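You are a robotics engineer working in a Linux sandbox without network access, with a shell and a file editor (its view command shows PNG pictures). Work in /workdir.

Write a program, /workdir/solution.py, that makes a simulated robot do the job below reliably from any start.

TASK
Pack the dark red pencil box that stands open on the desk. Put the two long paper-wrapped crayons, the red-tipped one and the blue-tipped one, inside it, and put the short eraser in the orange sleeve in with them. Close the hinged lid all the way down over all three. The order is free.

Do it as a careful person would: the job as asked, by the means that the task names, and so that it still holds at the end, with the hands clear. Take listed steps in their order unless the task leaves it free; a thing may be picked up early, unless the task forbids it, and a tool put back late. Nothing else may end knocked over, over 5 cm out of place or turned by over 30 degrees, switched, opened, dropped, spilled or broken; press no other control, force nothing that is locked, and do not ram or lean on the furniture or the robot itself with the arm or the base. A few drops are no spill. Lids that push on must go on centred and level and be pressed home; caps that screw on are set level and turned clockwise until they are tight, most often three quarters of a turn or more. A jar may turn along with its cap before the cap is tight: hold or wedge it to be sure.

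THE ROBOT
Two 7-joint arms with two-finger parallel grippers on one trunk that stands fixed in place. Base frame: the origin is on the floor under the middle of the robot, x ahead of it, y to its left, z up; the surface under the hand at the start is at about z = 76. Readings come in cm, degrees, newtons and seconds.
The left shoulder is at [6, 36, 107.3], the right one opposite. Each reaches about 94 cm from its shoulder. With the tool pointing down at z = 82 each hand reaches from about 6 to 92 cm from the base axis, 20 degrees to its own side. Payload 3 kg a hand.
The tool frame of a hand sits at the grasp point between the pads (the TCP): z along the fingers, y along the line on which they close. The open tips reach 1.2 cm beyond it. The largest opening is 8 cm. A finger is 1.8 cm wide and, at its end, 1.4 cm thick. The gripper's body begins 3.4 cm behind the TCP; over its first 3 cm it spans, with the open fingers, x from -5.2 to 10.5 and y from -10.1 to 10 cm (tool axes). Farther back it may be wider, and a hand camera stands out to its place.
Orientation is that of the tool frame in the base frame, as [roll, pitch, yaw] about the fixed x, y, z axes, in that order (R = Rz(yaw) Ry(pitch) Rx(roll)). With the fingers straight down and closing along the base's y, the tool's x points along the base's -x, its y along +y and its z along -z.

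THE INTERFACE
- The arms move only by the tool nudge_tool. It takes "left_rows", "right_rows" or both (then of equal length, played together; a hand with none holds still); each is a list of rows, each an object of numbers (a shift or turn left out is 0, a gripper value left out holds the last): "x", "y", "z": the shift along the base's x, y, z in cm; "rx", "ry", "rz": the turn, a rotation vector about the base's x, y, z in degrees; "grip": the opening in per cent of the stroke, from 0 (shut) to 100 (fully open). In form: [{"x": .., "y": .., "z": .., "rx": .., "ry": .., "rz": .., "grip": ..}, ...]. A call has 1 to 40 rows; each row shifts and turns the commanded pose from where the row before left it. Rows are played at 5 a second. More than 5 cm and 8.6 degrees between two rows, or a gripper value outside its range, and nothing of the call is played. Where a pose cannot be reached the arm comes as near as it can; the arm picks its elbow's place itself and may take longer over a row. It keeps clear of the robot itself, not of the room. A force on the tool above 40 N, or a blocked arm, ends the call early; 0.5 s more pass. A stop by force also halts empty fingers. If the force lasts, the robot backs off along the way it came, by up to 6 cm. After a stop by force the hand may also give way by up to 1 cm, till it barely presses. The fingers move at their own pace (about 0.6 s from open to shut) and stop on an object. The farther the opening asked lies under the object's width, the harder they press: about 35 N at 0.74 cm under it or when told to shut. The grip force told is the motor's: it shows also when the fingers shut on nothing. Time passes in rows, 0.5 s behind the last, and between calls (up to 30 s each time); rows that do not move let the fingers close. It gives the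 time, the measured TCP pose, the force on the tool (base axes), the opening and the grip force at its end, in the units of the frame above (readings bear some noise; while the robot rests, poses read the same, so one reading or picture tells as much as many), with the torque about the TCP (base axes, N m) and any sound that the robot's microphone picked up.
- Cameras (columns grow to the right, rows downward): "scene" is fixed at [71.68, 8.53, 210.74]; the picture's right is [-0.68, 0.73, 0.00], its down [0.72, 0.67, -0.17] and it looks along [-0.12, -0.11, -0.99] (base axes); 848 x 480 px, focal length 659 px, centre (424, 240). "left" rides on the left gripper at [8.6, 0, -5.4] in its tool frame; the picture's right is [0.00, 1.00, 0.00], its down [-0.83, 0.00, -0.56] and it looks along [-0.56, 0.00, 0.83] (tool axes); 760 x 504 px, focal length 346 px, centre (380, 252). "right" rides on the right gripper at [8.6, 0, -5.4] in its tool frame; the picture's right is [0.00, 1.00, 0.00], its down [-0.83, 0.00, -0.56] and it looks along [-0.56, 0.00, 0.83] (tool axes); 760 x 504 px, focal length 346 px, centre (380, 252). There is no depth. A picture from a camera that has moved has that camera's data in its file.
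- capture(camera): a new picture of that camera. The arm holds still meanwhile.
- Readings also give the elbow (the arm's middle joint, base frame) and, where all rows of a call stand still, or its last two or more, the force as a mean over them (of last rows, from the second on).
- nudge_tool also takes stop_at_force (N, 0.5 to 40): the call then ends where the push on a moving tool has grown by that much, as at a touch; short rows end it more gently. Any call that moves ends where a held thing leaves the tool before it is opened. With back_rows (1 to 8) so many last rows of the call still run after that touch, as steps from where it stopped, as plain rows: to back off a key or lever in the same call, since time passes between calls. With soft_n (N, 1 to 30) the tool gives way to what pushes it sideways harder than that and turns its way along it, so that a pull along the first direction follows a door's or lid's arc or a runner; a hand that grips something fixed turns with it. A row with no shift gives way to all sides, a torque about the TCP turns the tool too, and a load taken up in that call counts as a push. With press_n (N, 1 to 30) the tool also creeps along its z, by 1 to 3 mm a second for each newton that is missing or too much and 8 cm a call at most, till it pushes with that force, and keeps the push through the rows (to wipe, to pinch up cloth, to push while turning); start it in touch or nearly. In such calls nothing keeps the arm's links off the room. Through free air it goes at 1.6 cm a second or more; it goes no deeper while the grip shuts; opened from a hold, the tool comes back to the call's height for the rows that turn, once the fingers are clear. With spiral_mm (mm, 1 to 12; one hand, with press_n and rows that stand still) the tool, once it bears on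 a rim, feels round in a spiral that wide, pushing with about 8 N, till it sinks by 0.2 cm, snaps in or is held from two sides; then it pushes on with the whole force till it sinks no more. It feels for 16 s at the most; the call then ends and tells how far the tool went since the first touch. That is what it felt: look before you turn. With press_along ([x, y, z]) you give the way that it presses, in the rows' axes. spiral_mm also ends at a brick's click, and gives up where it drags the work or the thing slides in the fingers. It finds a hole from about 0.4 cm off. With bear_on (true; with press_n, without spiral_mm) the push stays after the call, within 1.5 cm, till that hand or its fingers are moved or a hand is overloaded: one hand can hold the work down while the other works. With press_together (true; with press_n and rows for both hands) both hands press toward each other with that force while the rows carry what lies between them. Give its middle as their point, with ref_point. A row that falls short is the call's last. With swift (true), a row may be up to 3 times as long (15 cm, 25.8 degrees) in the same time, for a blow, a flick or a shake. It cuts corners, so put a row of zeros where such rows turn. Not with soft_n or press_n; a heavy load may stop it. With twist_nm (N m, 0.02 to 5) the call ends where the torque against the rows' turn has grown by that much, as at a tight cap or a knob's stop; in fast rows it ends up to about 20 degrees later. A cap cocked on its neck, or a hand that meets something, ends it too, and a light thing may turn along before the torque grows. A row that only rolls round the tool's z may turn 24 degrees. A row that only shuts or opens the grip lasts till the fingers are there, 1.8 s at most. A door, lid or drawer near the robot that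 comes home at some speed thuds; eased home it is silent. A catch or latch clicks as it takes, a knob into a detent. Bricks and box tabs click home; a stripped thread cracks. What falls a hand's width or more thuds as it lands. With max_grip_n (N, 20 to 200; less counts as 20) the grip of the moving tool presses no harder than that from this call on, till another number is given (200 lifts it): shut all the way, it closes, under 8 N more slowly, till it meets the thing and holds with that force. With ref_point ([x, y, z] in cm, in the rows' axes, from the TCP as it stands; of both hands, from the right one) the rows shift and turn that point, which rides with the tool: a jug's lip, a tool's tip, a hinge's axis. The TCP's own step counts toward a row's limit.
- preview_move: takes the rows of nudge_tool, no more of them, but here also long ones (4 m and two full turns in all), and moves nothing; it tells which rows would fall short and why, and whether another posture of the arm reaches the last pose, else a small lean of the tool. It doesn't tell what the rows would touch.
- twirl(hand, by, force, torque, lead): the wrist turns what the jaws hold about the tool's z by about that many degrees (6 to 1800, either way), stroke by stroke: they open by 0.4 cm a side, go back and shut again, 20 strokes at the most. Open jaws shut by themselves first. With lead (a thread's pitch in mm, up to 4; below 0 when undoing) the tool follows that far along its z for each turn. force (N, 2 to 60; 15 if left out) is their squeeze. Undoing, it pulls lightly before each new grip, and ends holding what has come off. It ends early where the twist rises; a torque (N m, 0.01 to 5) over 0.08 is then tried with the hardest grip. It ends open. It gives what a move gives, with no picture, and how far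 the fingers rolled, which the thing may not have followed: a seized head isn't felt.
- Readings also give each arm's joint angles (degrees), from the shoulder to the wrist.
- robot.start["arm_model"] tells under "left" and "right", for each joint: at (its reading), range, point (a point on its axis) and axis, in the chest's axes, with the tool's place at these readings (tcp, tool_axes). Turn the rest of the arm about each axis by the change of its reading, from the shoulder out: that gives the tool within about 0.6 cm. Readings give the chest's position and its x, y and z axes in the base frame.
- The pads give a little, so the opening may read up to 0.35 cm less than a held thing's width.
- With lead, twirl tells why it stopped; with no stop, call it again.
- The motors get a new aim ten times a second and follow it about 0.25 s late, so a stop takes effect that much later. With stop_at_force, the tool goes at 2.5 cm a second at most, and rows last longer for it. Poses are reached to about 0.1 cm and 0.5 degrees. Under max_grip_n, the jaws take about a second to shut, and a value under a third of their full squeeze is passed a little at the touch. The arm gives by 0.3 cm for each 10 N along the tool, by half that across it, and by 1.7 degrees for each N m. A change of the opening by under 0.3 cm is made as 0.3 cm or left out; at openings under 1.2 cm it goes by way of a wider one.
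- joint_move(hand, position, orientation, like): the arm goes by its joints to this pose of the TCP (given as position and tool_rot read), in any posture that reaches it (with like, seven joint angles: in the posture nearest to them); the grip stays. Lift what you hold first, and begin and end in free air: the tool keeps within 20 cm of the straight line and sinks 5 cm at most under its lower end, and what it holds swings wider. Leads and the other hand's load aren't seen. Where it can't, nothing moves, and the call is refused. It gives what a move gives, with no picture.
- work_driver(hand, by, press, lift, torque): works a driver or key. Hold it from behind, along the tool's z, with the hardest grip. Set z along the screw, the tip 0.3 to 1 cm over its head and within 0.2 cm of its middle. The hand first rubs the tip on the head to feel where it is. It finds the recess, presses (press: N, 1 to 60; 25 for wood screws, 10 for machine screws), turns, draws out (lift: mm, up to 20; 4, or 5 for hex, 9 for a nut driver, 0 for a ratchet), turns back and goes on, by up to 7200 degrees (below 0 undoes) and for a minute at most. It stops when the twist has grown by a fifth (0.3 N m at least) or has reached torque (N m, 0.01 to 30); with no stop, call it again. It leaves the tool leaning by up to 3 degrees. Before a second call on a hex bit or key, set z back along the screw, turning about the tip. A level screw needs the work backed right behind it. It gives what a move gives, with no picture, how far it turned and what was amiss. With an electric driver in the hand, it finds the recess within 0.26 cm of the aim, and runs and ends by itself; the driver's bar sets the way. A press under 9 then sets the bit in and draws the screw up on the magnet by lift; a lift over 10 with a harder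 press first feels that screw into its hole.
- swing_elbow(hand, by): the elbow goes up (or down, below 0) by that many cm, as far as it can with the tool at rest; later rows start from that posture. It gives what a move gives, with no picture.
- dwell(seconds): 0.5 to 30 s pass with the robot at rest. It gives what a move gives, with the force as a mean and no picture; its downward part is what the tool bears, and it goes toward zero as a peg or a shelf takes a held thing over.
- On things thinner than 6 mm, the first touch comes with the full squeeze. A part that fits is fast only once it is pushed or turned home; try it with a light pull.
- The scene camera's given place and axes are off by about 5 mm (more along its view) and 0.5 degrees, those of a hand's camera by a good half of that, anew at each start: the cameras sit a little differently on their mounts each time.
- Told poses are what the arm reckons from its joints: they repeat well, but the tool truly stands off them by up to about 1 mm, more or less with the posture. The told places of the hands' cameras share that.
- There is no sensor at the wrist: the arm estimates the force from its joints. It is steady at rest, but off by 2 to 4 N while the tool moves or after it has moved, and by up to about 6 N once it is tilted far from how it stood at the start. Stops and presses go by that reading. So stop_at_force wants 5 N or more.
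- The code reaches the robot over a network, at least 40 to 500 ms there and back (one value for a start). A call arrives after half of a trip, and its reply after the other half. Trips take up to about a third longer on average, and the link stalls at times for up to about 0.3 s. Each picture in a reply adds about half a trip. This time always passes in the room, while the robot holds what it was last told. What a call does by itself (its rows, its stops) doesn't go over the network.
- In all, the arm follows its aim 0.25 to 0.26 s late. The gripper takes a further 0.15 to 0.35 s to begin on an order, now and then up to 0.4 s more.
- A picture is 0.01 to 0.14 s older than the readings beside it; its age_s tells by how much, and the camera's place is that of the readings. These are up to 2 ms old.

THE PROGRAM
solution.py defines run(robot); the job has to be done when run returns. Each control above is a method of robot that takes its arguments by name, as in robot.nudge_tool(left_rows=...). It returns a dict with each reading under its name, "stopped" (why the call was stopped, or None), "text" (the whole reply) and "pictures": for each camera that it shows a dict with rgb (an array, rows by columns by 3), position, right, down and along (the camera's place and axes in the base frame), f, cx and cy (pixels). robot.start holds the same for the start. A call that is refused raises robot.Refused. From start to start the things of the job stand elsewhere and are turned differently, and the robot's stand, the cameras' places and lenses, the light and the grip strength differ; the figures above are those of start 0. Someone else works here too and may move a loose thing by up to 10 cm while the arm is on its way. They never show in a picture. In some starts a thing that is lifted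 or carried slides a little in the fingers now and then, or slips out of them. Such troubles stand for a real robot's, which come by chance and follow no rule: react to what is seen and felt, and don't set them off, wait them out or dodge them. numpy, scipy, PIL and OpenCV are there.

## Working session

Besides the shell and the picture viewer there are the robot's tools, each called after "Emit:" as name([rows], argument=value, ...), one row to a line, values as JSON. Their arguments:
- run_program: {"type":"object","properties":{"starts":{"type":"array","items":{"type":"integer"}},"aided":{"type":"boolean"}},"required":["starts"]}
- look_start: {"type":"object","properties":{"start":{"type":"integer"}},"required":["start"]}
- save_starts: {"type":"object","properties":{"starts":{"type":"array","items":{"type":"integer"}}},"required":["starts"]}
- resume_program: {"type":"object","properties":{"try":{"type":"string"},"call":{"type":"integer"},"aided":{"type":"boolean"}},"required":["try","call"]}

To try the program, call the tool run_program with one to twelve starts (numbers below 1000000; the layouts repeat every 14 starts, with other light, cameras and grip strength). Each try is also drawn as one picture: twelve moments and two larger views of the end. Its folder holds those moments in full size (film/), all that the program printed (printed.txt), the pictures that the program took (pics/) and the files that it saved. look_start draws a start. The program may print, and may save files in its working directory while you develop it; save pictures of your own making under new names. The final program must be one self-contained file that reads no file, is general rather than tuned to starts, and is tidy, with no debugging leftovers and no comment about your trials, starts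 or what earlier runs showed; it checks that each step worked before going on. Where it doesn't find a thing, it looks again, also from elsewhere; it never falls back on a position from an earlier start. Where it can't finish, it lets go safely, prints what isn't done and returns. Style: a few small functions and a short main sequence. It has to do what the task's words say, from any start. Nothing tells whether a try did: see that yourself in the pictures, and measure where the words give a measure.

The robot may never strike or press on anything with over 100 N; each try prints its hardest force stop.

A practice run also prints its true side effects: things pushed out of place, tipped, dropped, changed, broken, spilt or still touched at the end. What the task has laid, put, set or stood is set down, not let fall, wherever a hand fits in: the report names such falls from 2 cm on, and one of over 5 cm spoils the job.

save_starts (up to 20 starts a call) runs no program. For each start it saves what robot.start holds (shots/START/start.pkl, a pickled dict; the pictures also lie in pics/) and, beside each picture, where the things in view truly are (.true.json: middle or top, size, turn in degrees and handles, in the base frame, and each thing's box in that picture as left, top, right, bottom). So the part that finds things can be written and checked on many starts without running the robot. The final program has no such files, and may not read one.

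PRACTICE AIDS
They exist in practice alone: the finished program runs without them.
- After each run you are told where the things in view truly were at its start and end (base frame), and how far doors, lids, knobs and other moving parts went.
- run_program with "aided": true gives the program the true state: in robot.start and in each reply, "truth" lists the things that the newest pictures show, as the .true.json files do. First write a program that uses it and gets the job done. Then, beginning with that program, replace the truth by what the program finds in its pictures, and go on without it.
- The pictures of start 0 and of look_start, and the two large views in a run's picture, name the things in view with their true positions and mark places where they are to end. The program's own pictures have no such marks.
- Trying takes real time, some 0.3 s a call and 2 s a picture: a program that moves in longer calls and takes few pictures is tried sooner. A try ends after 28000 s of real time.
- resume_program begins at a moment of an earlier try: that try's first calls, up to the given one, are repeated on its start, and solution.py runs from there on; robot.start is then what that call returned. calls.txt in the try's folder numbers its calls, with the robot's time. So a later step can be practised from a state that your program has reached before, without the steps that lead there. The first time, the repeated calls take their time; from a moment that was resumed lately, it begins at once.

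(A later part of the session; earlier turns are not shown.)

View /workdir/runs/007_start0/film.png

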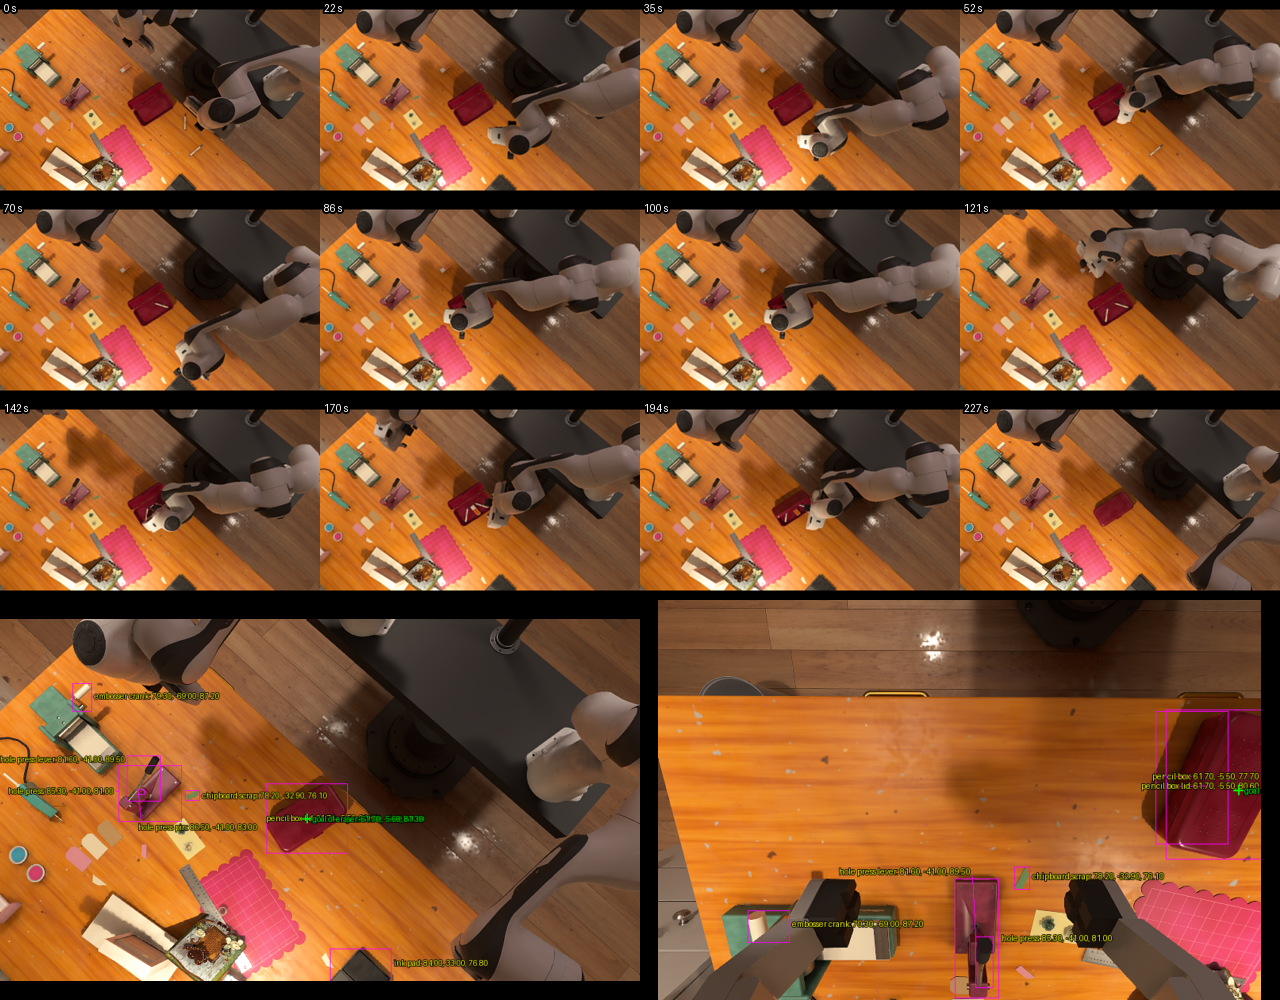

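```bash
cd /workdir; ls; ls dev runs; cat dev/p1_head.py
```

```text
dev
pics
runs
shots
solution.py
start0
dev:
base.py
e1.py
e2.py
e3.py
e4.py
e5.py
p1_head.py
p2_truth.py
p3_plan.py
p4_act.py
p9_log.py
t_plan.py
vis.py

runs:
002_start0
003_start0
004_start0
005_start0
006_start11
006_start12
007_start0
"""Pack two crayons and an eraser into the open pencil box and shut its lid.

Lengths are in cm and angles in degrees. A hand pose is [x, y, z, yaw, lean]: yaw is the way
the hand's camera faces, and lean tips the hand's body back toward the camera's side.
"""
from dataclasses import dataclass, replace
from itertools import product

import cv2
import numpy as np
from scipy import ndimage, optimize
from scipy.spatial.distance import cdist
from scipy.spatial.transform import Rotation

DESK = 76.0                      # height of the desk top
TRAVEL = DESK + 22.0             # a hand at this height passes over the open lid
SIDE = {"left": 1, "right": -1}
UP = np.array([0.0, 0.0, 1.0, 0.0, 0.0])

# The box, in its own frame: x along it, y toward the hinge, z up from the desk.
HALF_LENGTH, HALF_WIDTH, CORNER = 10.15, 5.25, 2.2
RIM, FLOOR, WALL, TAPER = 3.4, 0.3, 0.2, 0.1
HINGE, LID_DEPTH, LID_OPEN = 5.55, 1.85, 100.0
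LID_HALF_SHUT = 52.0             # from here on, a push on the lid pins the box to the desk

SIZES = {"red crayon": (9.2, 0.8, 0.8), "blue crayon": (9.2, 0.8, 0.8), "eraser": (6.2, 2.2, 1.2)}


class Setback(Exception):
    """A step did not work out; the scene has to be looked at again."""


# ---------------------------------------------------------------- geometry

def heading(yaw):
    return np.array([np.cos(np.radians(yaw)), np.sin(np.radians(yaw)), 0.0])


def turn(yaw):
    return np.column_stack([heading(yaw), heading(yaw + 90), [0, 0, 1]])


def wrap(angle, about=0.0):
    return (angle - about + 180) % 360 - 180 + about


def grid(*axes):
    return np.array(list(product(*axes)), float)


def rounded_rectangle(x, y, half_x, half_y, radius):
    """Signed distance from the outline of a rectangle with round corners."""
    qx, qy = np.abs(x) - half_x + radius, np.abs(y) - half_y + radius
    return np.hypot(qx.clip(0), qy.clip(0)) + np.maximum(qx, qy).clip(None, 0) - radius


def prism(across, along):
    """Signed distance from a prism, given those from its outline and from its end faces."""
    return np.hypot(across.clip(0), along.clip(0)) + np.maximum(across, along).clip(None, 0)


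@dataclass(frozen=True)
class Placed:
    x: float
    y: float
    yaw: float

    def world(self, points):
        return np.asarray(points, float) @ turn(self.yaw).T + [self.x, self.y, DESK]

    def local(self, points):
        return (np.asarray(points, float) - [self.x, self.y, DESK]) @ turn(self.yaw)

    def shift_from(self, other):
        """How far a point near either end lies from where it lies on the other."""
        ends = grid((-4, 4), (0,), (0,))
        return np.linalg.norm(self.world(ends) - other.world(ends), axis=1).max()


@dataclass(frozen=True)
class Item(Placed):
    """A crayon or the eraser; yaw points to the crayon's tip or the eraser's bare end."""
    name: str

    def distance(self, points):
        length, width, height = SIZES[self.name]
        x, y, z = np.moveaxis(self.local(points), -1, 0)
        return prism(rounded_rectangle(x, y, length / 2, width / 2, 0.1), z - height - FLOOR)


@dataclass(frozen=True)
class Box(Placed):
    lid: float = LID_OPEN

    def lid_axes(self):
        """Rows: along the hinge, from the hinge to the lid's front, out of the lid's top."""
        c, s = np.cos(np.radians(self.lid)), np.sin(np.radians(self.lid))
        return np.array([[1, 0, 0], [0, -c, s], [0, s, c]])

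    def on_lid(self, points):
        return self.world(np.asarray(points, float) @ self.lid_axes() + [0, HINGE, RIM])

    def wall_distance(self, points):
        x, y, z = np.moveaxis(self.local(points), -1, 0)
        inset = TAPER * (RIM - z).clip(0) + WALL / 2
        outline = rounded_rectangle(x, y, HALF_LENGTH, HALF_WIDTH, CORNER) + inset
        return prism(np.abs(outline) - WALL / 2, z - RIM)

    def lid_distance(self, points):
        x, r, n = np.moveaxis((self.local(points) - [0, HINGE, RIM]) @ self.lid_axes().T, -1, 0)
        shell = prism(rounded_rectangle(x, r - HINGE, HALF_LENGTH, HALF_WIDTH, CORNER),
                      np.abs(n - LID_DEPTH / 2) - LID_DEPTH / 2)
        tab = prism(rounded_rectangle(x, r - HINGE - HALF_WIDTH - 0.2, 1.6, 0.2, 0.1), np.abs(n) - 1.0)
        return np.minimum(shell, tab)

    def distance(self, points):
        return np.minimum(self.wall_distance(points), self.lid_distance(points))

    def holds(self, item):
        half = SIZES[item.name][0] / 2
        x, y, _ = self.local(item.world(grid((-half, half), (0,), (0,)))).T
        return bool((rounded_rectangle(x, y, HALF_LENGTH, HALF_WIDTH, CORNER) < 0.2).all())


# ---------------------------------------------------------------- the hands

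def tool_axes(poses):
    """Rotation matrices (columns: the tool's axes) of one pose or an array of poses."""
    yaw, lean = np.radians(np.moveaxis(np.asarray(poses, float)[..., 3:], -1, 0))
    ahead = np.stack([np.cos(yaw), np.sin(yaw), 0 * yaw], -1)
    z = ahead * np.sin(lean)[..., None] - np.cos(lean)[..., None] * [0, 0, 1]
    y = np.stack([-np.sin(yaw), np.cos(yaw), 0 * yaw], -1)
    return np.stack([np.cross(y, z), y, z], -1)


def on_tool(poses, points):
    """Points of the tool frame in the base frame, for one pose or an array of poses."""
    poses = np.asarray(poses, float)
    return points @ np.swapaxes(tool_axes(poses), -1, -2) + poses[..., None, :3]


def backed_off(pose, by):
    """The pose drawn back along the fingers."""
    return pose - by * np.r_[tool_axes(pose)[:, 2], 0, 0]


def finger_points(gap):
    profile = ((1.2, 1.4), (0.3, 1.45), (-0.6, 1.5), (-1.2, 1.85), (-1.8, 2.25), (-2.5, 2.6))
    return np.vstack([grid((-0.95, 0, 0.95), (-gap / 2 - thick, -gap / 2, gap / 2, gap / 2 + thick), (z,))
                      for z, thick in profile])


BODY_POINTS = np.vstack(
    [grid((-half, half), np.linspace(-10.2, 10.2, 13), (z,))
     for z, half in ((-3.4, 1.7), (-5, 2.1), (-7.5, 2.7), (-10, 3.1))]
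    + [grid((-5.2,), (-1.7, 0, 1.7), (-4.4, -6.3, -8.1))]
    + [grid((x,), (-1.4, 1.4), (z,)) for x, z in ((9.3, -4.7), (11, -7), (7.5, -6.1), (5.5, -8))]
    + [grid((-4.5, 4.5), (-2, 2), (-11, -14)), grid((-3, 3), (-9.3, -6, 6, 9.3), (-11.5, -15))])
ELBOW_RADIUS = 7.0               # of the joint housing and the forearm behind the wrist


class Rig:
    """The robot with its latest readings."""

    def __init__(self, robot):
        self.robot, self.now = robot, dict(robot.start)
        chest, axes = np.array(self.now["chest position"]), np.array(self.now["chest axes"])
        self.shoulder = {hand: chest + self.now["arm_model"][hand]["point"][0] @ axes for hand in SIDE}

    def call(self, control, **arguments):
        reply = getattr(self.robot, control)(**arguments)
        self.now.update(reply)
        return reply

    def gap(self, hand):
        return self.now[f"{hand}_finger_gap"]

    def rotation(self, hand):
        return Rotation.from_euler("xyz", self.now[f"{hand}_tool_rot"], degrees=True).as_matrix()

    def bearing(self, hand, poses):
        out = np.asarray(poses)[..., :2] - self.shoulder[hand][:2]
        return np.degrees(np.arctan2(out[..., 1], out[..., 0]))

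    def pose(self, hand):
        """The measured pose, its yaw unwound to match the wrist joint."""
        position, axes = self.now[f"{hand}_position"], self.rotation(hand)
        wrist = self.now[f"{hand}_joint angles"][6]
        yaw = wrap(np.degrees(np.arctan2(-axes[0, 1], axes[1, 1])),
                   self.bearing(hand, position) + SIDE[hand] * wrist)
        return np.r_[position, yaw, np.degrees(np.arctan2(axes[:, 2] @ heading(yaw), -axes[2, 2]))]

    def unwound(self, hand, poses):
        """The poses with their yaw on the turn that the wrist joint allows, and the turn left to its stops."""
        poses = np.array(poses, float)
        low, high = self.now["arm_model"][hand]["range"][6]
        middle = self.bearing(hand, poses) + SIDE[hand] * (low + high) / 2
        poses[..., 3] = wrap(poses[..., 3], middle)
        return poses, (high - low) / 2 - np.abs(poses[..., 3] - middle)

    def forearm(self, hand, poses):
        """Rough places of the joint housing behind the wrist and of two points up the forearm."""
        axis = tool_axes(poses)[..., 2]
        wrist = np.asarray(poses)[..., :3] - 20.7 * axis
        inward = self.shoulder[hand] - wrist
        inward -= axis * (inward * axis).sum(-1, keepdims=True)
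        housing = wrist + 8.8 * inward / np.linalg.norm(inward, axis=-1, keepdims=True)
        toward = self.shoulder[hand] + [0, 0, 30] - housing
        return np.stack([housing + share * toward for share in (0, 0.18, 0.36)], -2)

    def ease(self, hand, poses):
        """Rough comfort of poses: 0 at the end of the arm's reach or the wrist's turn, 1 well within both."""
        spare = 71.0 - np.linalg.norm(self.forearm(hand, poses)[..., 0, :] - self.shoulder[hand], axis=-1)
        return np.minimum(spare / 4, (self.unwound(hand, poses)[1] - 6) / 20).clip(None, 1)

    def rows(self, hand, poses):
        """Rows that lead from the measured pose through the given ones."""
        places = np.vstack([self.now[f"{hand}_position"], np.asarray(poses)[:, :3]])
        axes = Rotation.from_matrix(np.concatenate([[self.rotation(hand)], tool_axes(poses)]))
        steps = np.hstack([np.diff(places, axis=0), (axes[1:] * axes[:-1].inv()).as_rotvec(degrees=True)])
        return [dict(zip(("x", "y", "z", "rx", "ry", "rz"), step.tolist())) for step in steps]

    def reaches(self, hand, path):
        poses = stepped([self.pose(hand), *path], 30, 45)
        return "fall short" not in self.robot.preview_move(**{f"{hand}_rows": self.rows(hand, poses)})["text"]

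    def move(self, paths, step=4.0, gap=None, **options):
        """Lead each hand through its poses, by so many cm a row; tell why it stopped early, if it did."""
        rows = {hand: self.rows(hand, stepped([self.pose(hand), *path], step, 7)) for hand, path in paths.items()}
        count = max(map(len, rows.values()))
        for hand in rows:
            rows[hand] += [{"z": 0.0}] * (count - len(rows[hand]))
            if gap is not None:
                rows[hand][0]["grip"] = gap / 8 * 100
        for first in range(0, count, 40):
            part = {f"{hand}_rows": rows[hand][first:first + 40] for hand in rows}
            stopped = self.call("nudge_tool", **part, **options)["stopped"]
            if stopped:
                return stopped
        return None

    def go(self, hand, *path, **options):
        """A move through free air that has to arrive."""
        stopped = self.move({hand: path}, **options)
        if not stopped and np.linalg.norm(self.pose(hand)[:3] - path[-1][:3]) > 0.3:
            stopped = self.move({hand: path[-1:]}, step=1.0)
        if stopped or np.linalg.norm(self.pose(hand)[:3] - path[-1][:3]) > 0.8:
            raise Setback(f"the {hand} hand did not get where it was sent ({stopped})")

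    def feel(self, hand, pose, step=0.15):
        """Creep toward a pose until something is touched; tell whether it was."""
        return bool(self.move({hand: [pose]}, step=step, stop_at_force=6))

    def grip(self, hand, gap):
        rows = [{"grip": gap / 8 * 100}] + [{"z": 0.0}] * 3
        self.call("nudge_tool", **{f"{hand}_rows": rows}, max_grip_n=25)

    def press(self, hand, force, **options):
        rows = [{"z": 0.0}] * 8
        return self.call("nudge_tool", **{f"{hand}_rows": rows}, press_n=force, press_along=[0, 0, -1], **options)


def stepped(path, shift, swing):
    """The poses after a path's first, cut into steps of at most so many cm and degrees."""
    poses = []
    for a, b in zip(path, path[1:]):
        count = int(np.ceil(max(np.linalg.norm((b - a)[:3]) / shift, np.linalg.norm((b - a)[3:]) / swing, 1)))
        poses += list(np.linspace(a, b, count + 1)[1:])
    return np.array(poses)


def at_height(pose, z):
    return np.r_[pose[:2], z, pose[3:]]
```

```bash
cd /workdir; cat dev/p2_truth.py dev/p3_plan.py
```

```text
def look(rig, hand):
    reply = rig.call("capture", camera=hand)
    return dict(reply["pictures"][hand], truth=reply.get("truth"), gap=rig.gap(hand), pose=rig.pose(hand), cam=hand, rot=rig.rotation(hand))


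class Scene:
    def __init__(self):
        self.box, self.items = None, {}
    def things(self, pictures):
        seen = {}
        for p in pictures:
            for t in p["truth"]:
                seen[t["name"], tuple(t["centre"])] = t
        return list(seen.values())
    def survey(self, pictures):
        T = self.things(pictures)
        self.refind_box({"truth": T})
        cr = [t for t in T if t["name"] == "crayon"]
        for n, t in zip(("red crayon", "blue crayon", "eraser"), cr + [t for t in T if t["name"] == "eraser"]):
            self.items[n] = Item(*t["centre"][:2], t["yaw"], n)
        self.lever = [np.array(t["handles"][0]) for t in T if t["name"] == "hole press lever"]
    def refind_box(self, p):
        b = [t for t in p["truth"] if t["name"] == "pencil box"]
        l = [t for t in p["truth"] if t["name"] == "pencil box lid"]
        if b: self.box = Box(*b[0]["centre"][:2], b[0]["yaw"], l[0]["now"] if l else self.box.lid)
    def refind(self, p, name):
        others = [i for i in self.items.values() if i.name != name]
        c = [Item(*t["centre"][:2], t["yaw"], name) for t in p["truth"] if t["name"] in name]
        c = [i for i in c if all(np.hypot(i.x - o.x, i.y - o.y) > 1 for o in others)]
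        if not c: return None
        old = self.items[name]
        inside = [i for i in c if self.box.holds(i)]
        self.items[name] = min(inside or c, key=lambda i: i.shift_from(old))
        return self.items[name]
    def clutter_distance(self, pts):
        d = np.full(pts.shape[:-1], 9.0)
        for h in self.lever:
            for k in np.linspace(-2.5, 8, 8):
                d = np.minimum(d, np.linalg.norm(pts - (h + [k, 0, -0.55 * k]), axis=-1) - 1.5)
        return d
    def is_bare(self, x, y):
        return x > 54


# ---------------------------------------------------------------- planning

@dataclass(frozen=True)
class Hold:
    """How a hand holds an item: its lean, and how far ahead of the fingers the item's middle lies."""
    name: str
    lean: float
    ahead: float

    @property
    def height(self):
        """Of the TCP over the surface, when the fingertips just touch that."""
        return 1.2 * np.cos(np.radians(self.lean)) + 0.9 * np.sin(np.radians(self.lean))

    @property
    def release_gap(self):
        return SIZES[self.name][1] + 0.9

    def poses(self, middles, yaws, surface):
        """Hand poses that have the item's middle at these places."""
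        xy = middles[:, :2] - self.ahead * np.column_stack([np.cos(np.radians(yaws)), np.sin(np.radians(yaws))])
        return np.column_stack([xy, 0 * yaws + surface + self.height + 0.12, yaws, 0 * yaws + self.lean])

    def item_points(self):
        """Points over the held item's underside, in the tool frame."""
        length, width, _ = SIZES[self.name]
        points = grid(np.linspace(-length / 2, length / 2, 11) + self.ahead,
                      np.linspace(-width / 2, width / 2, 4), (0.3 - self.height,))
        return points @ tool_axes([0, 0, 0, 0, self.lean])


def room(rig, scene, hand, poses, points, name):
    """Least distance of the tool's points and the forearm from the box and the other items, for each pose."""
    places = on_tool(poses, points)
    others = [item for item in scene.items.values() if item.name != name]
    gaps = [thing.distance(places).min(-1) for thing in (scene.box, *others)]
    return np.min(gaps + [scene.box.lid_distance(rig.forearm(hand, poses)).min(-1) - ELBOW_RADIUS], axis=0)


def places_in_box(rig, scene, hand, hold):
    """Scored poses that lay the held item on the box's floor, best first.

    The hand is twice as wide as the box, so it goes in nearly lengthwise with its camera away
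    from the lid, and a crayon comes to lie aslant.
    """
    box = scene.box
    x, y, slant = grid(np.arange(-6.5, 7, 1.0), (-1.4, -0.7, -0.3, 0, 0.3), np.arange(-48, 49, 8)).T
    poses = hold.poses(box.world(np.column_stack([x, y, 0 * x])), box.yaw + 90 + slant, DESK + FLOOR)
    poses, ease = rig.unwound(hand, poses)[0], rig.ease(hand, poses)
    points = np.vstack([BODY_POINTS, finger_points(hold.release_gap), hold.item_points()])
    gap = room(rig, scene, hand, poses, points, hold.name)
    score = 3 * gap.clip(None, 0.9) + 0.1 * gap.clip(None, 1.5) + 0.6 * ease + 0.03 * np.abs(x)
    return [(score[i], poses[i]) for i in np.argsort(-score) if gap[i] > 0.15 and ease[i] > 0]


def places_on_desk(rig, scene, hand, hold):
    """Scored poses that lay the held item on bare desk where both hands get at it, best first."""
    x, y, yaws = grid(np.arange(44, 70, 3.0), np.arange(-24, 25, 3.0), np.arange(0, 360, 45)).T
    bare = np.array([scene.is_bare(*place) for place in zip(x, y)])
    if not bare.any():
        return []
    poses = hold.poses(np.column_stack([x, y])[bare], yaws[bare], DESK)
    poses, ease = rig.unwound(hand, poses)[0], np.min([rig.ease(h, poses) for h in SIDE], axis=0)
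    points = np.vstack([BODY_POINTS, finger_points(4.0), hold.item_points()])
    gap = room(rig, scene, hand, poses, points, hold.name)
    gap = np.minimum(gap, room(rig, scene, hand, poses + 8 * UP, points, hold.name))
    score = 0.3 * gap.clip(None, 4) + ease - 0.03 * np.abs(poses[:, 1])
    return [(score[i], poses[i]) for i in np.argsort(-score) if gap[i] > 1.5 and ease[i] > 0]


def opening(name, skew):
    """Finger gap for coming down over an item that lies askew between the fingers."""
    return (SIZES[name][1] + 1.9 * np.sin(np.radians(abs(skew)))) / np.cos(np.radians(skew)) + 1.8


def grasps(rig, scene, item):
    """Scored ways (score, hand, hold, pose, finger gap) to come down on an item along the fingers."""
    found = []
    reach = SIZES[item.name][0] / 2
    for hand, lean, ahead, flip, skew in product(
            SIDE, (0, 12, 22), (0.0, 0.7, 1.4, 2.1), (0, 180), (0, -15, 15, -30, 30)):
        hold, gap = Hold(item.name, lean, ahead), opening(item.name, skew)
        pose = hold.poses(np.array([[item.x, item.y]]), np.array([item.yaw + flip]), DESK)[0]
        pose = rig.unwound(hand, pose + [0, 0, 0, skew, 0])[0]
        way = np.array([backed_off(pose, by) for by in (0, 2.5, 5, 8, 11, 14, 17)])
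        ease = rig.ease(hand, way).min()
        if ease <= 0:
            continue
        points = np.vstack([BODY_POINTS, finger_points(gap)])
        free = min(room(rig, scene, hand, way, points, item.name).min(),
                   scene.clutter_distance(on_tool(way, points)).min())
        if free > 0.1:
            score = (2.5 * min(free, 1.2) + 0.3 * min(free, 3) + 0.6 * ease
                     - 0.015 * lean - 0.02 * abs(skew) - 0.6 * ahead / reach + 0.01 * SIDE[hand] * item.y)
            found.append((score, hand, hold, pose, gap))
    return found


def choose_grasp(rig, scene, item, hand_in_use=None):
    """The best grasp after which the item can be laid in the box or, failing that, where it is easier to get at."""
    options = grasps(rig, scene, item)
    for places in (places_in_box, places_on_desk):
        targets = {key: places(rig, scene, *key)[:1] for key in {option[1:3] for option in options}}
        ranked = [(score + targets[hand, hold][0][0] + 0.5 * (hand == hand_in_use), hand, hold, pose, gap)
                  for score, hand, hold, pose, gap in options if targets[hand, hold]]
        for _, hand, hold, pose, gap in sorted(ranked, key=lambda option: -option[0])[:12]:
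            target, hover = targets[hand, hold][0][1], hover_over(pose)
            if rig.reaches(hand, [hover, pose, hover, at_height(target, TRAVEL), target]):
                return hand, hold, pose, gap, places
    raise Setback(f"no hand gets at the {item.name}")


def hover_over(pose):
    """Where the way down to a pose, along the fingers, leaves the travelling height."""
    return backed_off(pose, (TRAVEL - pose[2]) / np.cos(np.radians(pose[4])))


def carrying_path(rig, scene, hand, hold, target):
    """Poses that lift the held item and bring it over its target, no higher than need be."""
    start = rig.pose(hand)
    points = np.vstack([BODY_POINTS, finger_points(hold.release_gap), hold.item_points()])
    for z in (DESK + 10, DESK + 14, DESK + 18, TRAVEL):
        path = [backed_off(start, max(z - start[2], 0) / np.cos(np.radians(start[4]))), at_height(target, z)]
        way = stepped(path, 1.5, 6)
        if (room(rig, scene, hand, way, points, hold.name).min() > 1.5
                and scene.clutter_distance(on_tool(way, points)).min() > 2):
            break
    return path


def lid_stroke(box, x, yaw, lean, angles, radii):
    """Poses that keep the shut fingertips against the lid's top while it turns through these angles."""
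    axes = tool_axes([0, 0, 0, yaw, lean])
    poses = []
    for angle, radius in zip(angles, radii):
        lid = replace(box, lid=angle)
        normal = turn(box.yaw) @ lid.lid_axes()[2]
        stand_off = np.abs(normal @ axes[:, :2]) @ [0.9, 1.4]
        poses.append(np.r_[lid.on_lid([x, radius, LID_DEPTH + stand_off]) - 1.2 * axes[:, 2], yaw, lean])
    return np.array(poses)


def strokes(rig, box, hand, places, leans, angles, radii):
    """Scored strokes with which a hand can turn the lid without its body meeting the box."""
    found = []
    for x, yaw, lean in product(places, box.yaw + np.arange(0, 360, 30), leans):
        poses = lid_stroke(box, x, yaw, lean, angles, radii)
        poses[:, 3] = rig.unwound(hand, poses[0])[0][3]
        ease = rig.ease(hand, np.vstack([poses, at_height(poses[0], TRAVEL)])).min()
        gap = min(replace(box, lid=min(angle, box.lid)).distance(on_tool(pose, BODY_POINTS)).min()
                  for angle, pose in zip(angles, poses))
        if ease > 0 and gap > 1.0:
            across = abs(np.cos(np.radians(yaw - box.yaw)))
            found.append((ease - 0.02 * abs(x) - 0.2 * across, poses))
    return found


def rim_holds(rig, box, hand):
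    """Scored poses with shut fingertips on the rim near a front corner, clear of the closing lid."""
    found = []
    points = np.vstack([BODY_POINTS, finger_points(0)])
    spots = ((10.05, -2.5), (9.4, -4.5), (6.5, -5.15))
    for end, (x, y), yaw, lean in product((-1, 1), spots, box.yaw + np.arange(0, 360, 15), (0, 20)):
        pose = backed_off(np.r_[box.world([end * x, y, RIM]), yaw, lean], 1.2)
        pose = rig.unwound(hand, pose)[0]
        ease = rig.ease(hand, [pose, at_height(pose, TRAVEL)]).min()
        gap = min(replace(box, lid=angle).lid_distance(on_tool(pose, points)).min()
                  for angle in np.linspace(LID_HALF_SHUT - 3, box.lid, 8))
        if ease > 0 and gap > 0.7:
            found.append((ease + 0.5 * min(gap, 1.5), pose))
    return found


def arm_spheres(rig, hand, poses):
    """Middles and radii of spheres that cover a hand and its forearm at all of these poses."""
    shape = np.array([[0, y, -6.7, 4.3] for y in (-7.5, -2.5, 2.5, 7.5)] + [[0, y, -13, 4] for y in (-6, 6)]
                     + [[0, 0, z, 5.5] for z in (-15, -22, -27)] + [[-4, 0, -6.3, 2.7], [9.3, 0, -6.6, 2.5], [0, 0, -1, 3]])
    middles = np.concatenate([on_tool(poses, shape[:, :3]), rig.forearm(hand, poses)], axis=1)
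    return middles.reshape(-1, 3), np.tile(np.r_[shape[:, 3], [ELBOW_RADIUS] * 3], len(poses))


def choose_hold_and_stroke(rig, box):
    """One hand's hold on the rim and the other's stroke to half shut the lid, with the arms well apart."""
    angles = np.linspace(box.lid + 10, LID_HALF_SHUT, 10)
    options = []
    for holder, pusher in (("left", "right"), ("right", "left")):
        pushes = [(score, poses, arm_spheres(rig, pusher, np.vstack([poses[::3], poses[0] + 7 * UP])))
                  for score, poses in strokes(rig, box, pusher, (-7, -3.5, 0, 3.5, 7), (0, 20), angles, [8.8] * 10)]
        for hold_score, pose in rim_holds(rig, box, holder):
            middles, radii = arm_spheres(rig, holder, np.array([pose + z * UP for z in (0, 6, 12)]))
            for push_score, poses, (others, other_radii) in pushes:
                apart = (cdist(middles, others) - radii[:, None] - other_radii).min()
                if apart > 1:
                    options.append((hold_score + push_score + 0.4 * min(apart, 6), holder, pose, pusher, poses))
    for _, holder, pose, pusher, poses in sorted(options, key=lambda option: -option[0])[:40]:
        if (rig.reaches(holder, [at_height(pose, TRAVEL), pose])
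                and rig.reaches(pusher, [at_height(poses[0], TRAVEL), *poses])):
            return holder, pose, pusher, poses
    raise Setback("the hands cannot both get at the box")


def choose_last_stroke(rig, box):
    """A hand and its stroke from the half-shut lid down to the catch."""
    angles = np.linspace(box.lid + 10, 5, 12)
    options = [(score, hand, poses) for hand in SIDE
               for score, poses in strokes(rig, box, hand, (0,), (0,), angles, np.linspace(9.4, 8.9, 12))]
    for _, hand, poses in sorted(options, key=lambda option: -option[0])[:12]:
        if rig.reaches(hand, [at_height(poses[0], TRAVEL), *poses]):
            return hand, poses
    raise Setback("no hand gets at the lid")
```

```bash
cd /workdir; cat dev/p4_act.py dev/p9_log.py; cat dev/vis.py; nproc; free -g
```

```text
# ---------------------------------------------------------------- the job

def lookout(hand, y=44.0):
    """A pose high at the hand's own side, looking down on the desk and out of the other hand's way."""
    return np.array([60.0, SIDE[hand] * y, DESK + 34, 0.0, -20.0])


def withdraw(rig, hand, y=44.0):
    """Take a hand up, and then back to its lookout."""
    pose = rig.pose(hand)
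    if pose[2] < TRAVEL - 1:
        rig.move({hand: [hover_over(pose) if pose[4] > 0 else at_height(pose, TRAVEL)]}, step=2.5)
    if np.abs(rig.pose(hand) - lookout(hand, y)).max() > 2:
        rig.move({hand: [lookout(hand, y)]}, gap=8)


def clear_way_for(rig, hand, *things):
    """Take the other hand well away from the things that this one is going to."""
    other = "left" if hand == "right" else "right"
    withdraw(rig, other, max(44, *(SIDE[other] * thing.y + 32 for thing in things)))


def survey(rig, scene):
    """Look over the whole desk from four places."""
    pictures = []
    for y in (18.0, 44.0):
        rig.move({hand: [lookout(hand, y)] for hand in SIDE}, gap=8)
        pictures += [look(rig, hand) for hand in SIDE]
    scene.survey(pictures)


def pick(rig, scene, name, hand):
    """Take an item up from the desk, following it if it is moved meanwhile."""
    for _ in range(5):
        aimed_at = scene.items[name]
        hand, hold, pose, gap, places = choose_grasp(rig, scene, aimed_at, hand)
        clear_way_for(rig, hand, aimed_at, scene.box)
        rig.go(hand, hover_over(pose), gap=gap)
        for by in (12, 4):
            rig.go(hand, backed_off(pose, by), step=2.5)
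            item = scene.refind(look(rig, hand), name)
            if item is None or item.shift_from(aimed_at) > 1.5:
                break
            pose = pose + [item.x - aimed_at.x, item.y - aimed_at.y, 0, wrap(item.yaw - aimed_at.yaw), 0]
            aimed_at = item
        else:
            break
        rig.go(hand, hover_over(pose), step=2.5)
        if item is None:
            raise Setback(f"the {name} is not where it was")
    else:
        raise Setback(f"the {name} does not lie still")
    if rig.feel(hand, pose + 0.5 * UP, step=0.5) or not rig.feel(hand, pose - 0.8 * UP, step=0.12):
        raise Setback(f"the fingers did not come down on the desk beside the {name}")
    rig.move({hand: [rig.pose(hand) + 0.15 * UP]})
    rig.grip(hand, 0)
    check_held(rig, hand, name)
    return hand, hold, places


def check_held(rig, hand, name):
    if not -0.55 < rig.gap(hand) - SIZES[name][1] < 0.3:
        raise Setback(f"the {name} is not between the fingers")


def choose_place(rig, scene, hand, hold, places):
    for _, pose in places(rig, scene, hand, hold)[:15]:
        if rig.reaches(hand, [at_height(pose, DESK + 10), pose]):
            return pose
    return None


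def put(rig, scene, hand, hold, places):
    """Carry the held item to its place, checking box and hold on the way, and set it down."""
    target = choose_place(rig, scene, hand, hold, places)
    for pose in carrying_path(rig, scene, hand, hold, target):
        rig.go(hand, pose, step=3)
    scene.refind_box(look(rig, hand))
    target = choose_place(rig, scene, hand, hold, places)
    rig.go(hand, at_height(target, rig.pose(hand)[2]), step=2)
    rig.go(hand, target + 5 * UP, step=2)
    scene.refind_box(look(rig, hand))
    check_held(rig, hand, hold.name)
    rig.feel(hand, target + 0.5 * UP, step=0.5)
    rig.feel(hand, target, step=0.12)
    rig.grip(hand, hold.release_gap)
    rig.go(hand, at_height(target, DESK + 8), step=1.5)
    rig.go(hand, at_height(target, DESK + 15), step=2.5, gap=8)
    scene.refind(look(rig, hand), hold.name)
    rig.go(hand, at_height(target, TRAVEL))


def half_shut(rig, scene):
    """Push the lid over while the other hand holds the box down, which else would slide away."""
    holder, pose, pusher, poses = choose_hold_and_stroke(rig, scene.box)
    for hand in SIDE:
        withdraw(rig, hand)
    ends = {holder: at_height(pose, TRAVEL), pusher: at_height(poses[0], TRAVEL)}
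    rig.move({hand: [np.r_[lookout(hand)[:3], end[3:]]] for hand, end in ends.items()})
    rig.go(holder, ends[holder])
    scene.refind_box(look(rig, holder))
    rig.go(holder, pose + 1.5 * UP, step=2.5, gap=0)
    if not rig.feel(holder, pose - 0.7 * UP):
        raise Setback("the fingers did not find the rim")
    rig.press(holder, 8, bear_on=True)
    rig.go(pusher, ends[pusher], gap=0)
    rig.go(pusher, poses[0], step=2)
    rig.move({pusher: poses[1:]}, step=0.6, stop_at_force=15)
    rig.move({pusher: [at_height(rig.pose(pusher), TRAVEL)]}, step=2.5)
    withdraw(rig, pusher)
    rig.move({holder: [at_height(rig.pose(holder), TRAVEL)]}, step=2, gap=8)
    scene.refind_box(look(rig, holder))


def press_shut(rig, scene):
    """Ease the half-shut lid down and press it until the catch takes."""
    hand, poses = choose_last_stroke(rig, scene.box)
    clear_way_for(rig, hand, scene.box)
    rig.go(hand, at_height(poses[0], TRAVEL), gap=8)
    scene.refind_box(look(rig, hand))
    rig.go(hand, poses[0], step=2, gap=0)
    rig.move({hand: poses[1:]}, step=0.5, stop_at_force=12)
    rig.go(hand, rig.pose(hand) + 4 * UP, step=1.5, gap=8)
    scene.refind_box(look(rig, hand))
    pose = lid_stroke(scene.box, 0, poses[0][3], 0, [0], [9.5])[0]
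    rig.go(hand, pose + 2 * UP, step=1, gap=0)
    rig.feel(hand, pose - 0.5 * UP)
    for force in (8, 15, 22, 30):
        if "click" in rig.press(hand, force).get("heard", ""):
            break
    rig.move({hand: [at_height(rig.pose(hand), DESK + 15)]}, step=2, gap=8)
    scene.refind_box(look(rig, hand))


def run(robot):
    rig, scene = Rig(robot), Scene()
    survey(rig, scene)
    hand = None
    for name in SIZES:
        hand, hold, places = pick(rig, scene, name, hand)
        put(rig, scene, hand, hold, places)
    half_shut(rig, scene)
    press_shut(rig, scene)
    for hand in SIDE:
        withdraw(rig, hand)


# ---- development wrapper
import pickle as _pickle, time as _time, traceback as _tb
_LOG = open("log.txt", "w")
_PICS = []
def _log(*a):
    _LOG.write(" ".join(map(str, a)) + "\n"); _LOG.flush()
def _truth(reply):
    out = []
    for t in reply.get("truth") or []:
        if t["name"] in ("crayon", "eraser", "pencil box"): out.append(f"{t['name'][:3]}{t['centre']}{t['yaw']:.0f}/{t.get('tilt')}".replace(" ", ""))
        if t["name"] == "pencil box lid": out.append(f"lid{t['now']}")
    return " ".join(out)
_call = Rig.call
def _logged(self, control, **kw):
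    reply = _call(self, control, **kw)
    hands = [h for h in SIDE if f"{h}_rows" in kw] or ([kw["camera"]] if kw.get("camera") in SIDE else [])
    opts = {k: v for k, v in kw.items() if "rows" not in k}
    _log(f"{reply.get('time')}", control[:7], *[f"{h[0]} {np.round(self.pose(h), 2).tolist()} F{self.now[h + '_contact_force']} g{self.gap(h)} q7={self.now[h + '_joint angles'][6]}" for h in hands], opts, (reply["stopped"] or "")[:90], reply.get("heard", ""), _truth(reply) if control == "capture" or "stop_at_force" in kw or "press_n" in kw else "")
    return reply
Rig.call = _logged
_reaches = Rig.reaches
def _reaches_logged(self, hand, path):
    ok = _reaches(self, hand, path)
    if not ok: _log("   preview refuses", hand, np.round(path[-1], 1).tolist(), self.robot.preview_move(**{f"{hand}_rows": self.rows(hand, stepped([self.pose(hand), *path], 30, 45))})["text"][:200])
    return ok
Rig.reaches = _reaches_logged
_look = look
def look(rig, hand):
    p = _look(rig, hand)
    raw = rig.now["pictures"][hand]
    _PICS.append(dict(raw, cam=hand, truth=rig.now.get("truth"), gap=rig.gap(hand), pose=rig.pose(hand), rot=rig.rotation(hand), time=rig.now["time"], step=_STEP[-1] if _STEP else ""))
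    return p
_STEP = []
def _wrap(name):
    f = globals()[name]
    def g(*a, **k):
        _STEP.append(name); t = _time.process_time()
        if not name.startswith("choose"): _log("==", name, [x for x in a if isinstance(x, (str, Hold))])
        try:
            r = f(*a, **k)
        except Exception as e:
            _log("!!", name, repr(e)); raise
        finally:
            _STEP.pop()
        if name.startswith("choose"):
            show = lambda v: np.round(v if v.ndim == 1 else v[0], 1).tolist() if isinstance(v, np.ndarray) else getattr(v, "__name__", v)
            _log("  ", name, [show(v) for v in (r if isinstance(r, tuple) else (r,))], f"{_time.process_time() - t:.1f}s")
        return r
    globals()[name] = g
for _n in ("survey", "pick", "put", "half_shut", "press_shut", "choose_grasp", "choose_place", "choose_hold_and_stroke", "choose_last_stroke"):
    _wrap(_n)
_run = run
def run(robot):
    try:
        _run(robot)
    except Exception:
        _log(_tb.format_exc()); print("CRASH", _tb.format_exc()[-300:])
    finally:
        _pickle.dump(_PICS, open("shots.pkl", "wb"))
import pickle,numpy as np,cv2
from scipy.spatial.transform import Rotation as Rot
def proj(pic,P):
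    d=np.asarray(P,float)-pic['position']
    z=d@pic['along']
    return np.stack([pic['cx']+pic['f']*(d@pic['right'])/z,pic['cy']+pic['f']*(d@pic['down'])/z],-1)
def rect(pic,o,a,b,ar,br,s=25,gamma=1.0,grid=1):
    A,Bb=np.meshgrid(np.arange(ar[0],ar[1],1/s),np.arange(br[0],br[1],1/s))
    uv=proj(pic,o+A[...,None]*a+Bb[...,None]*b).astype(np.float32)-0.5
    im=cv2.remap(pic['rgb'],uv[...,0],uv[...,1],cv2.INTER_CUBIC)
    im=(255*(im/255.)**gamma).astype(np.uint8)
    g=im.copy()
    for x in range(int(np.ceil(ar[0])),int(ar[1])+1,grid):
        cv2.line(g,(int((x-ar[0])*s),0),(int((x-ar[0])*s),9999),(0,255,255) if x%5==0 else (0,160,0),1)
        if x%5==0: cv2.putText(im,str(x),(int((x-ar[0])*s),12),0,.5,(255,255,0),1);cv2.putText(g,str(x),(int((x-ar[0])*s),12),0,.5,(255,255,0),1)
    for x in range(int(np.ceil(br[0])),int(br[1])+1,grid):
        cv2.line(g,(0,int((x-br[0])*s)),(9999,int((x-br[0])*s)),(0,255,255) if x%5==0 else (0,160,0),1)
        if x%5==0: cv2.putText(im,str(x),(0,int((x-br[0])*s)),0,.5,(255,255,0),1);cv2.putText(g,str(x),(0,int((x-br[0])*s)),0,.5,(255,255,0),1)
    return cv2.addWeighted(im,.65,g,.35,0)
def save(n,im): cv2.imwrite('/workdir/pics/'+n+'.png',im[...,::-1])
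2
               total        used        free      shared  buff/cache   available
Mem:               3           0           3           0           0           3
Swap:              0           0           0
```

```bash
cd /workdir; cat dev/p1_head.py dev/p2_truth.py dev/p3_plan.py dev/p4_act.py dev/p9_log.py > solution.py; df -h . | tail -1; du -sh runs/007_start0; ls runs/007_start0
```

```text
/dev/vda        252G  1.7G   80G   2% /
50M	runs/007_start0
calls.txt
film
film.png
log.txt
pics
printed.txt
shots.pkl
solution.py
```

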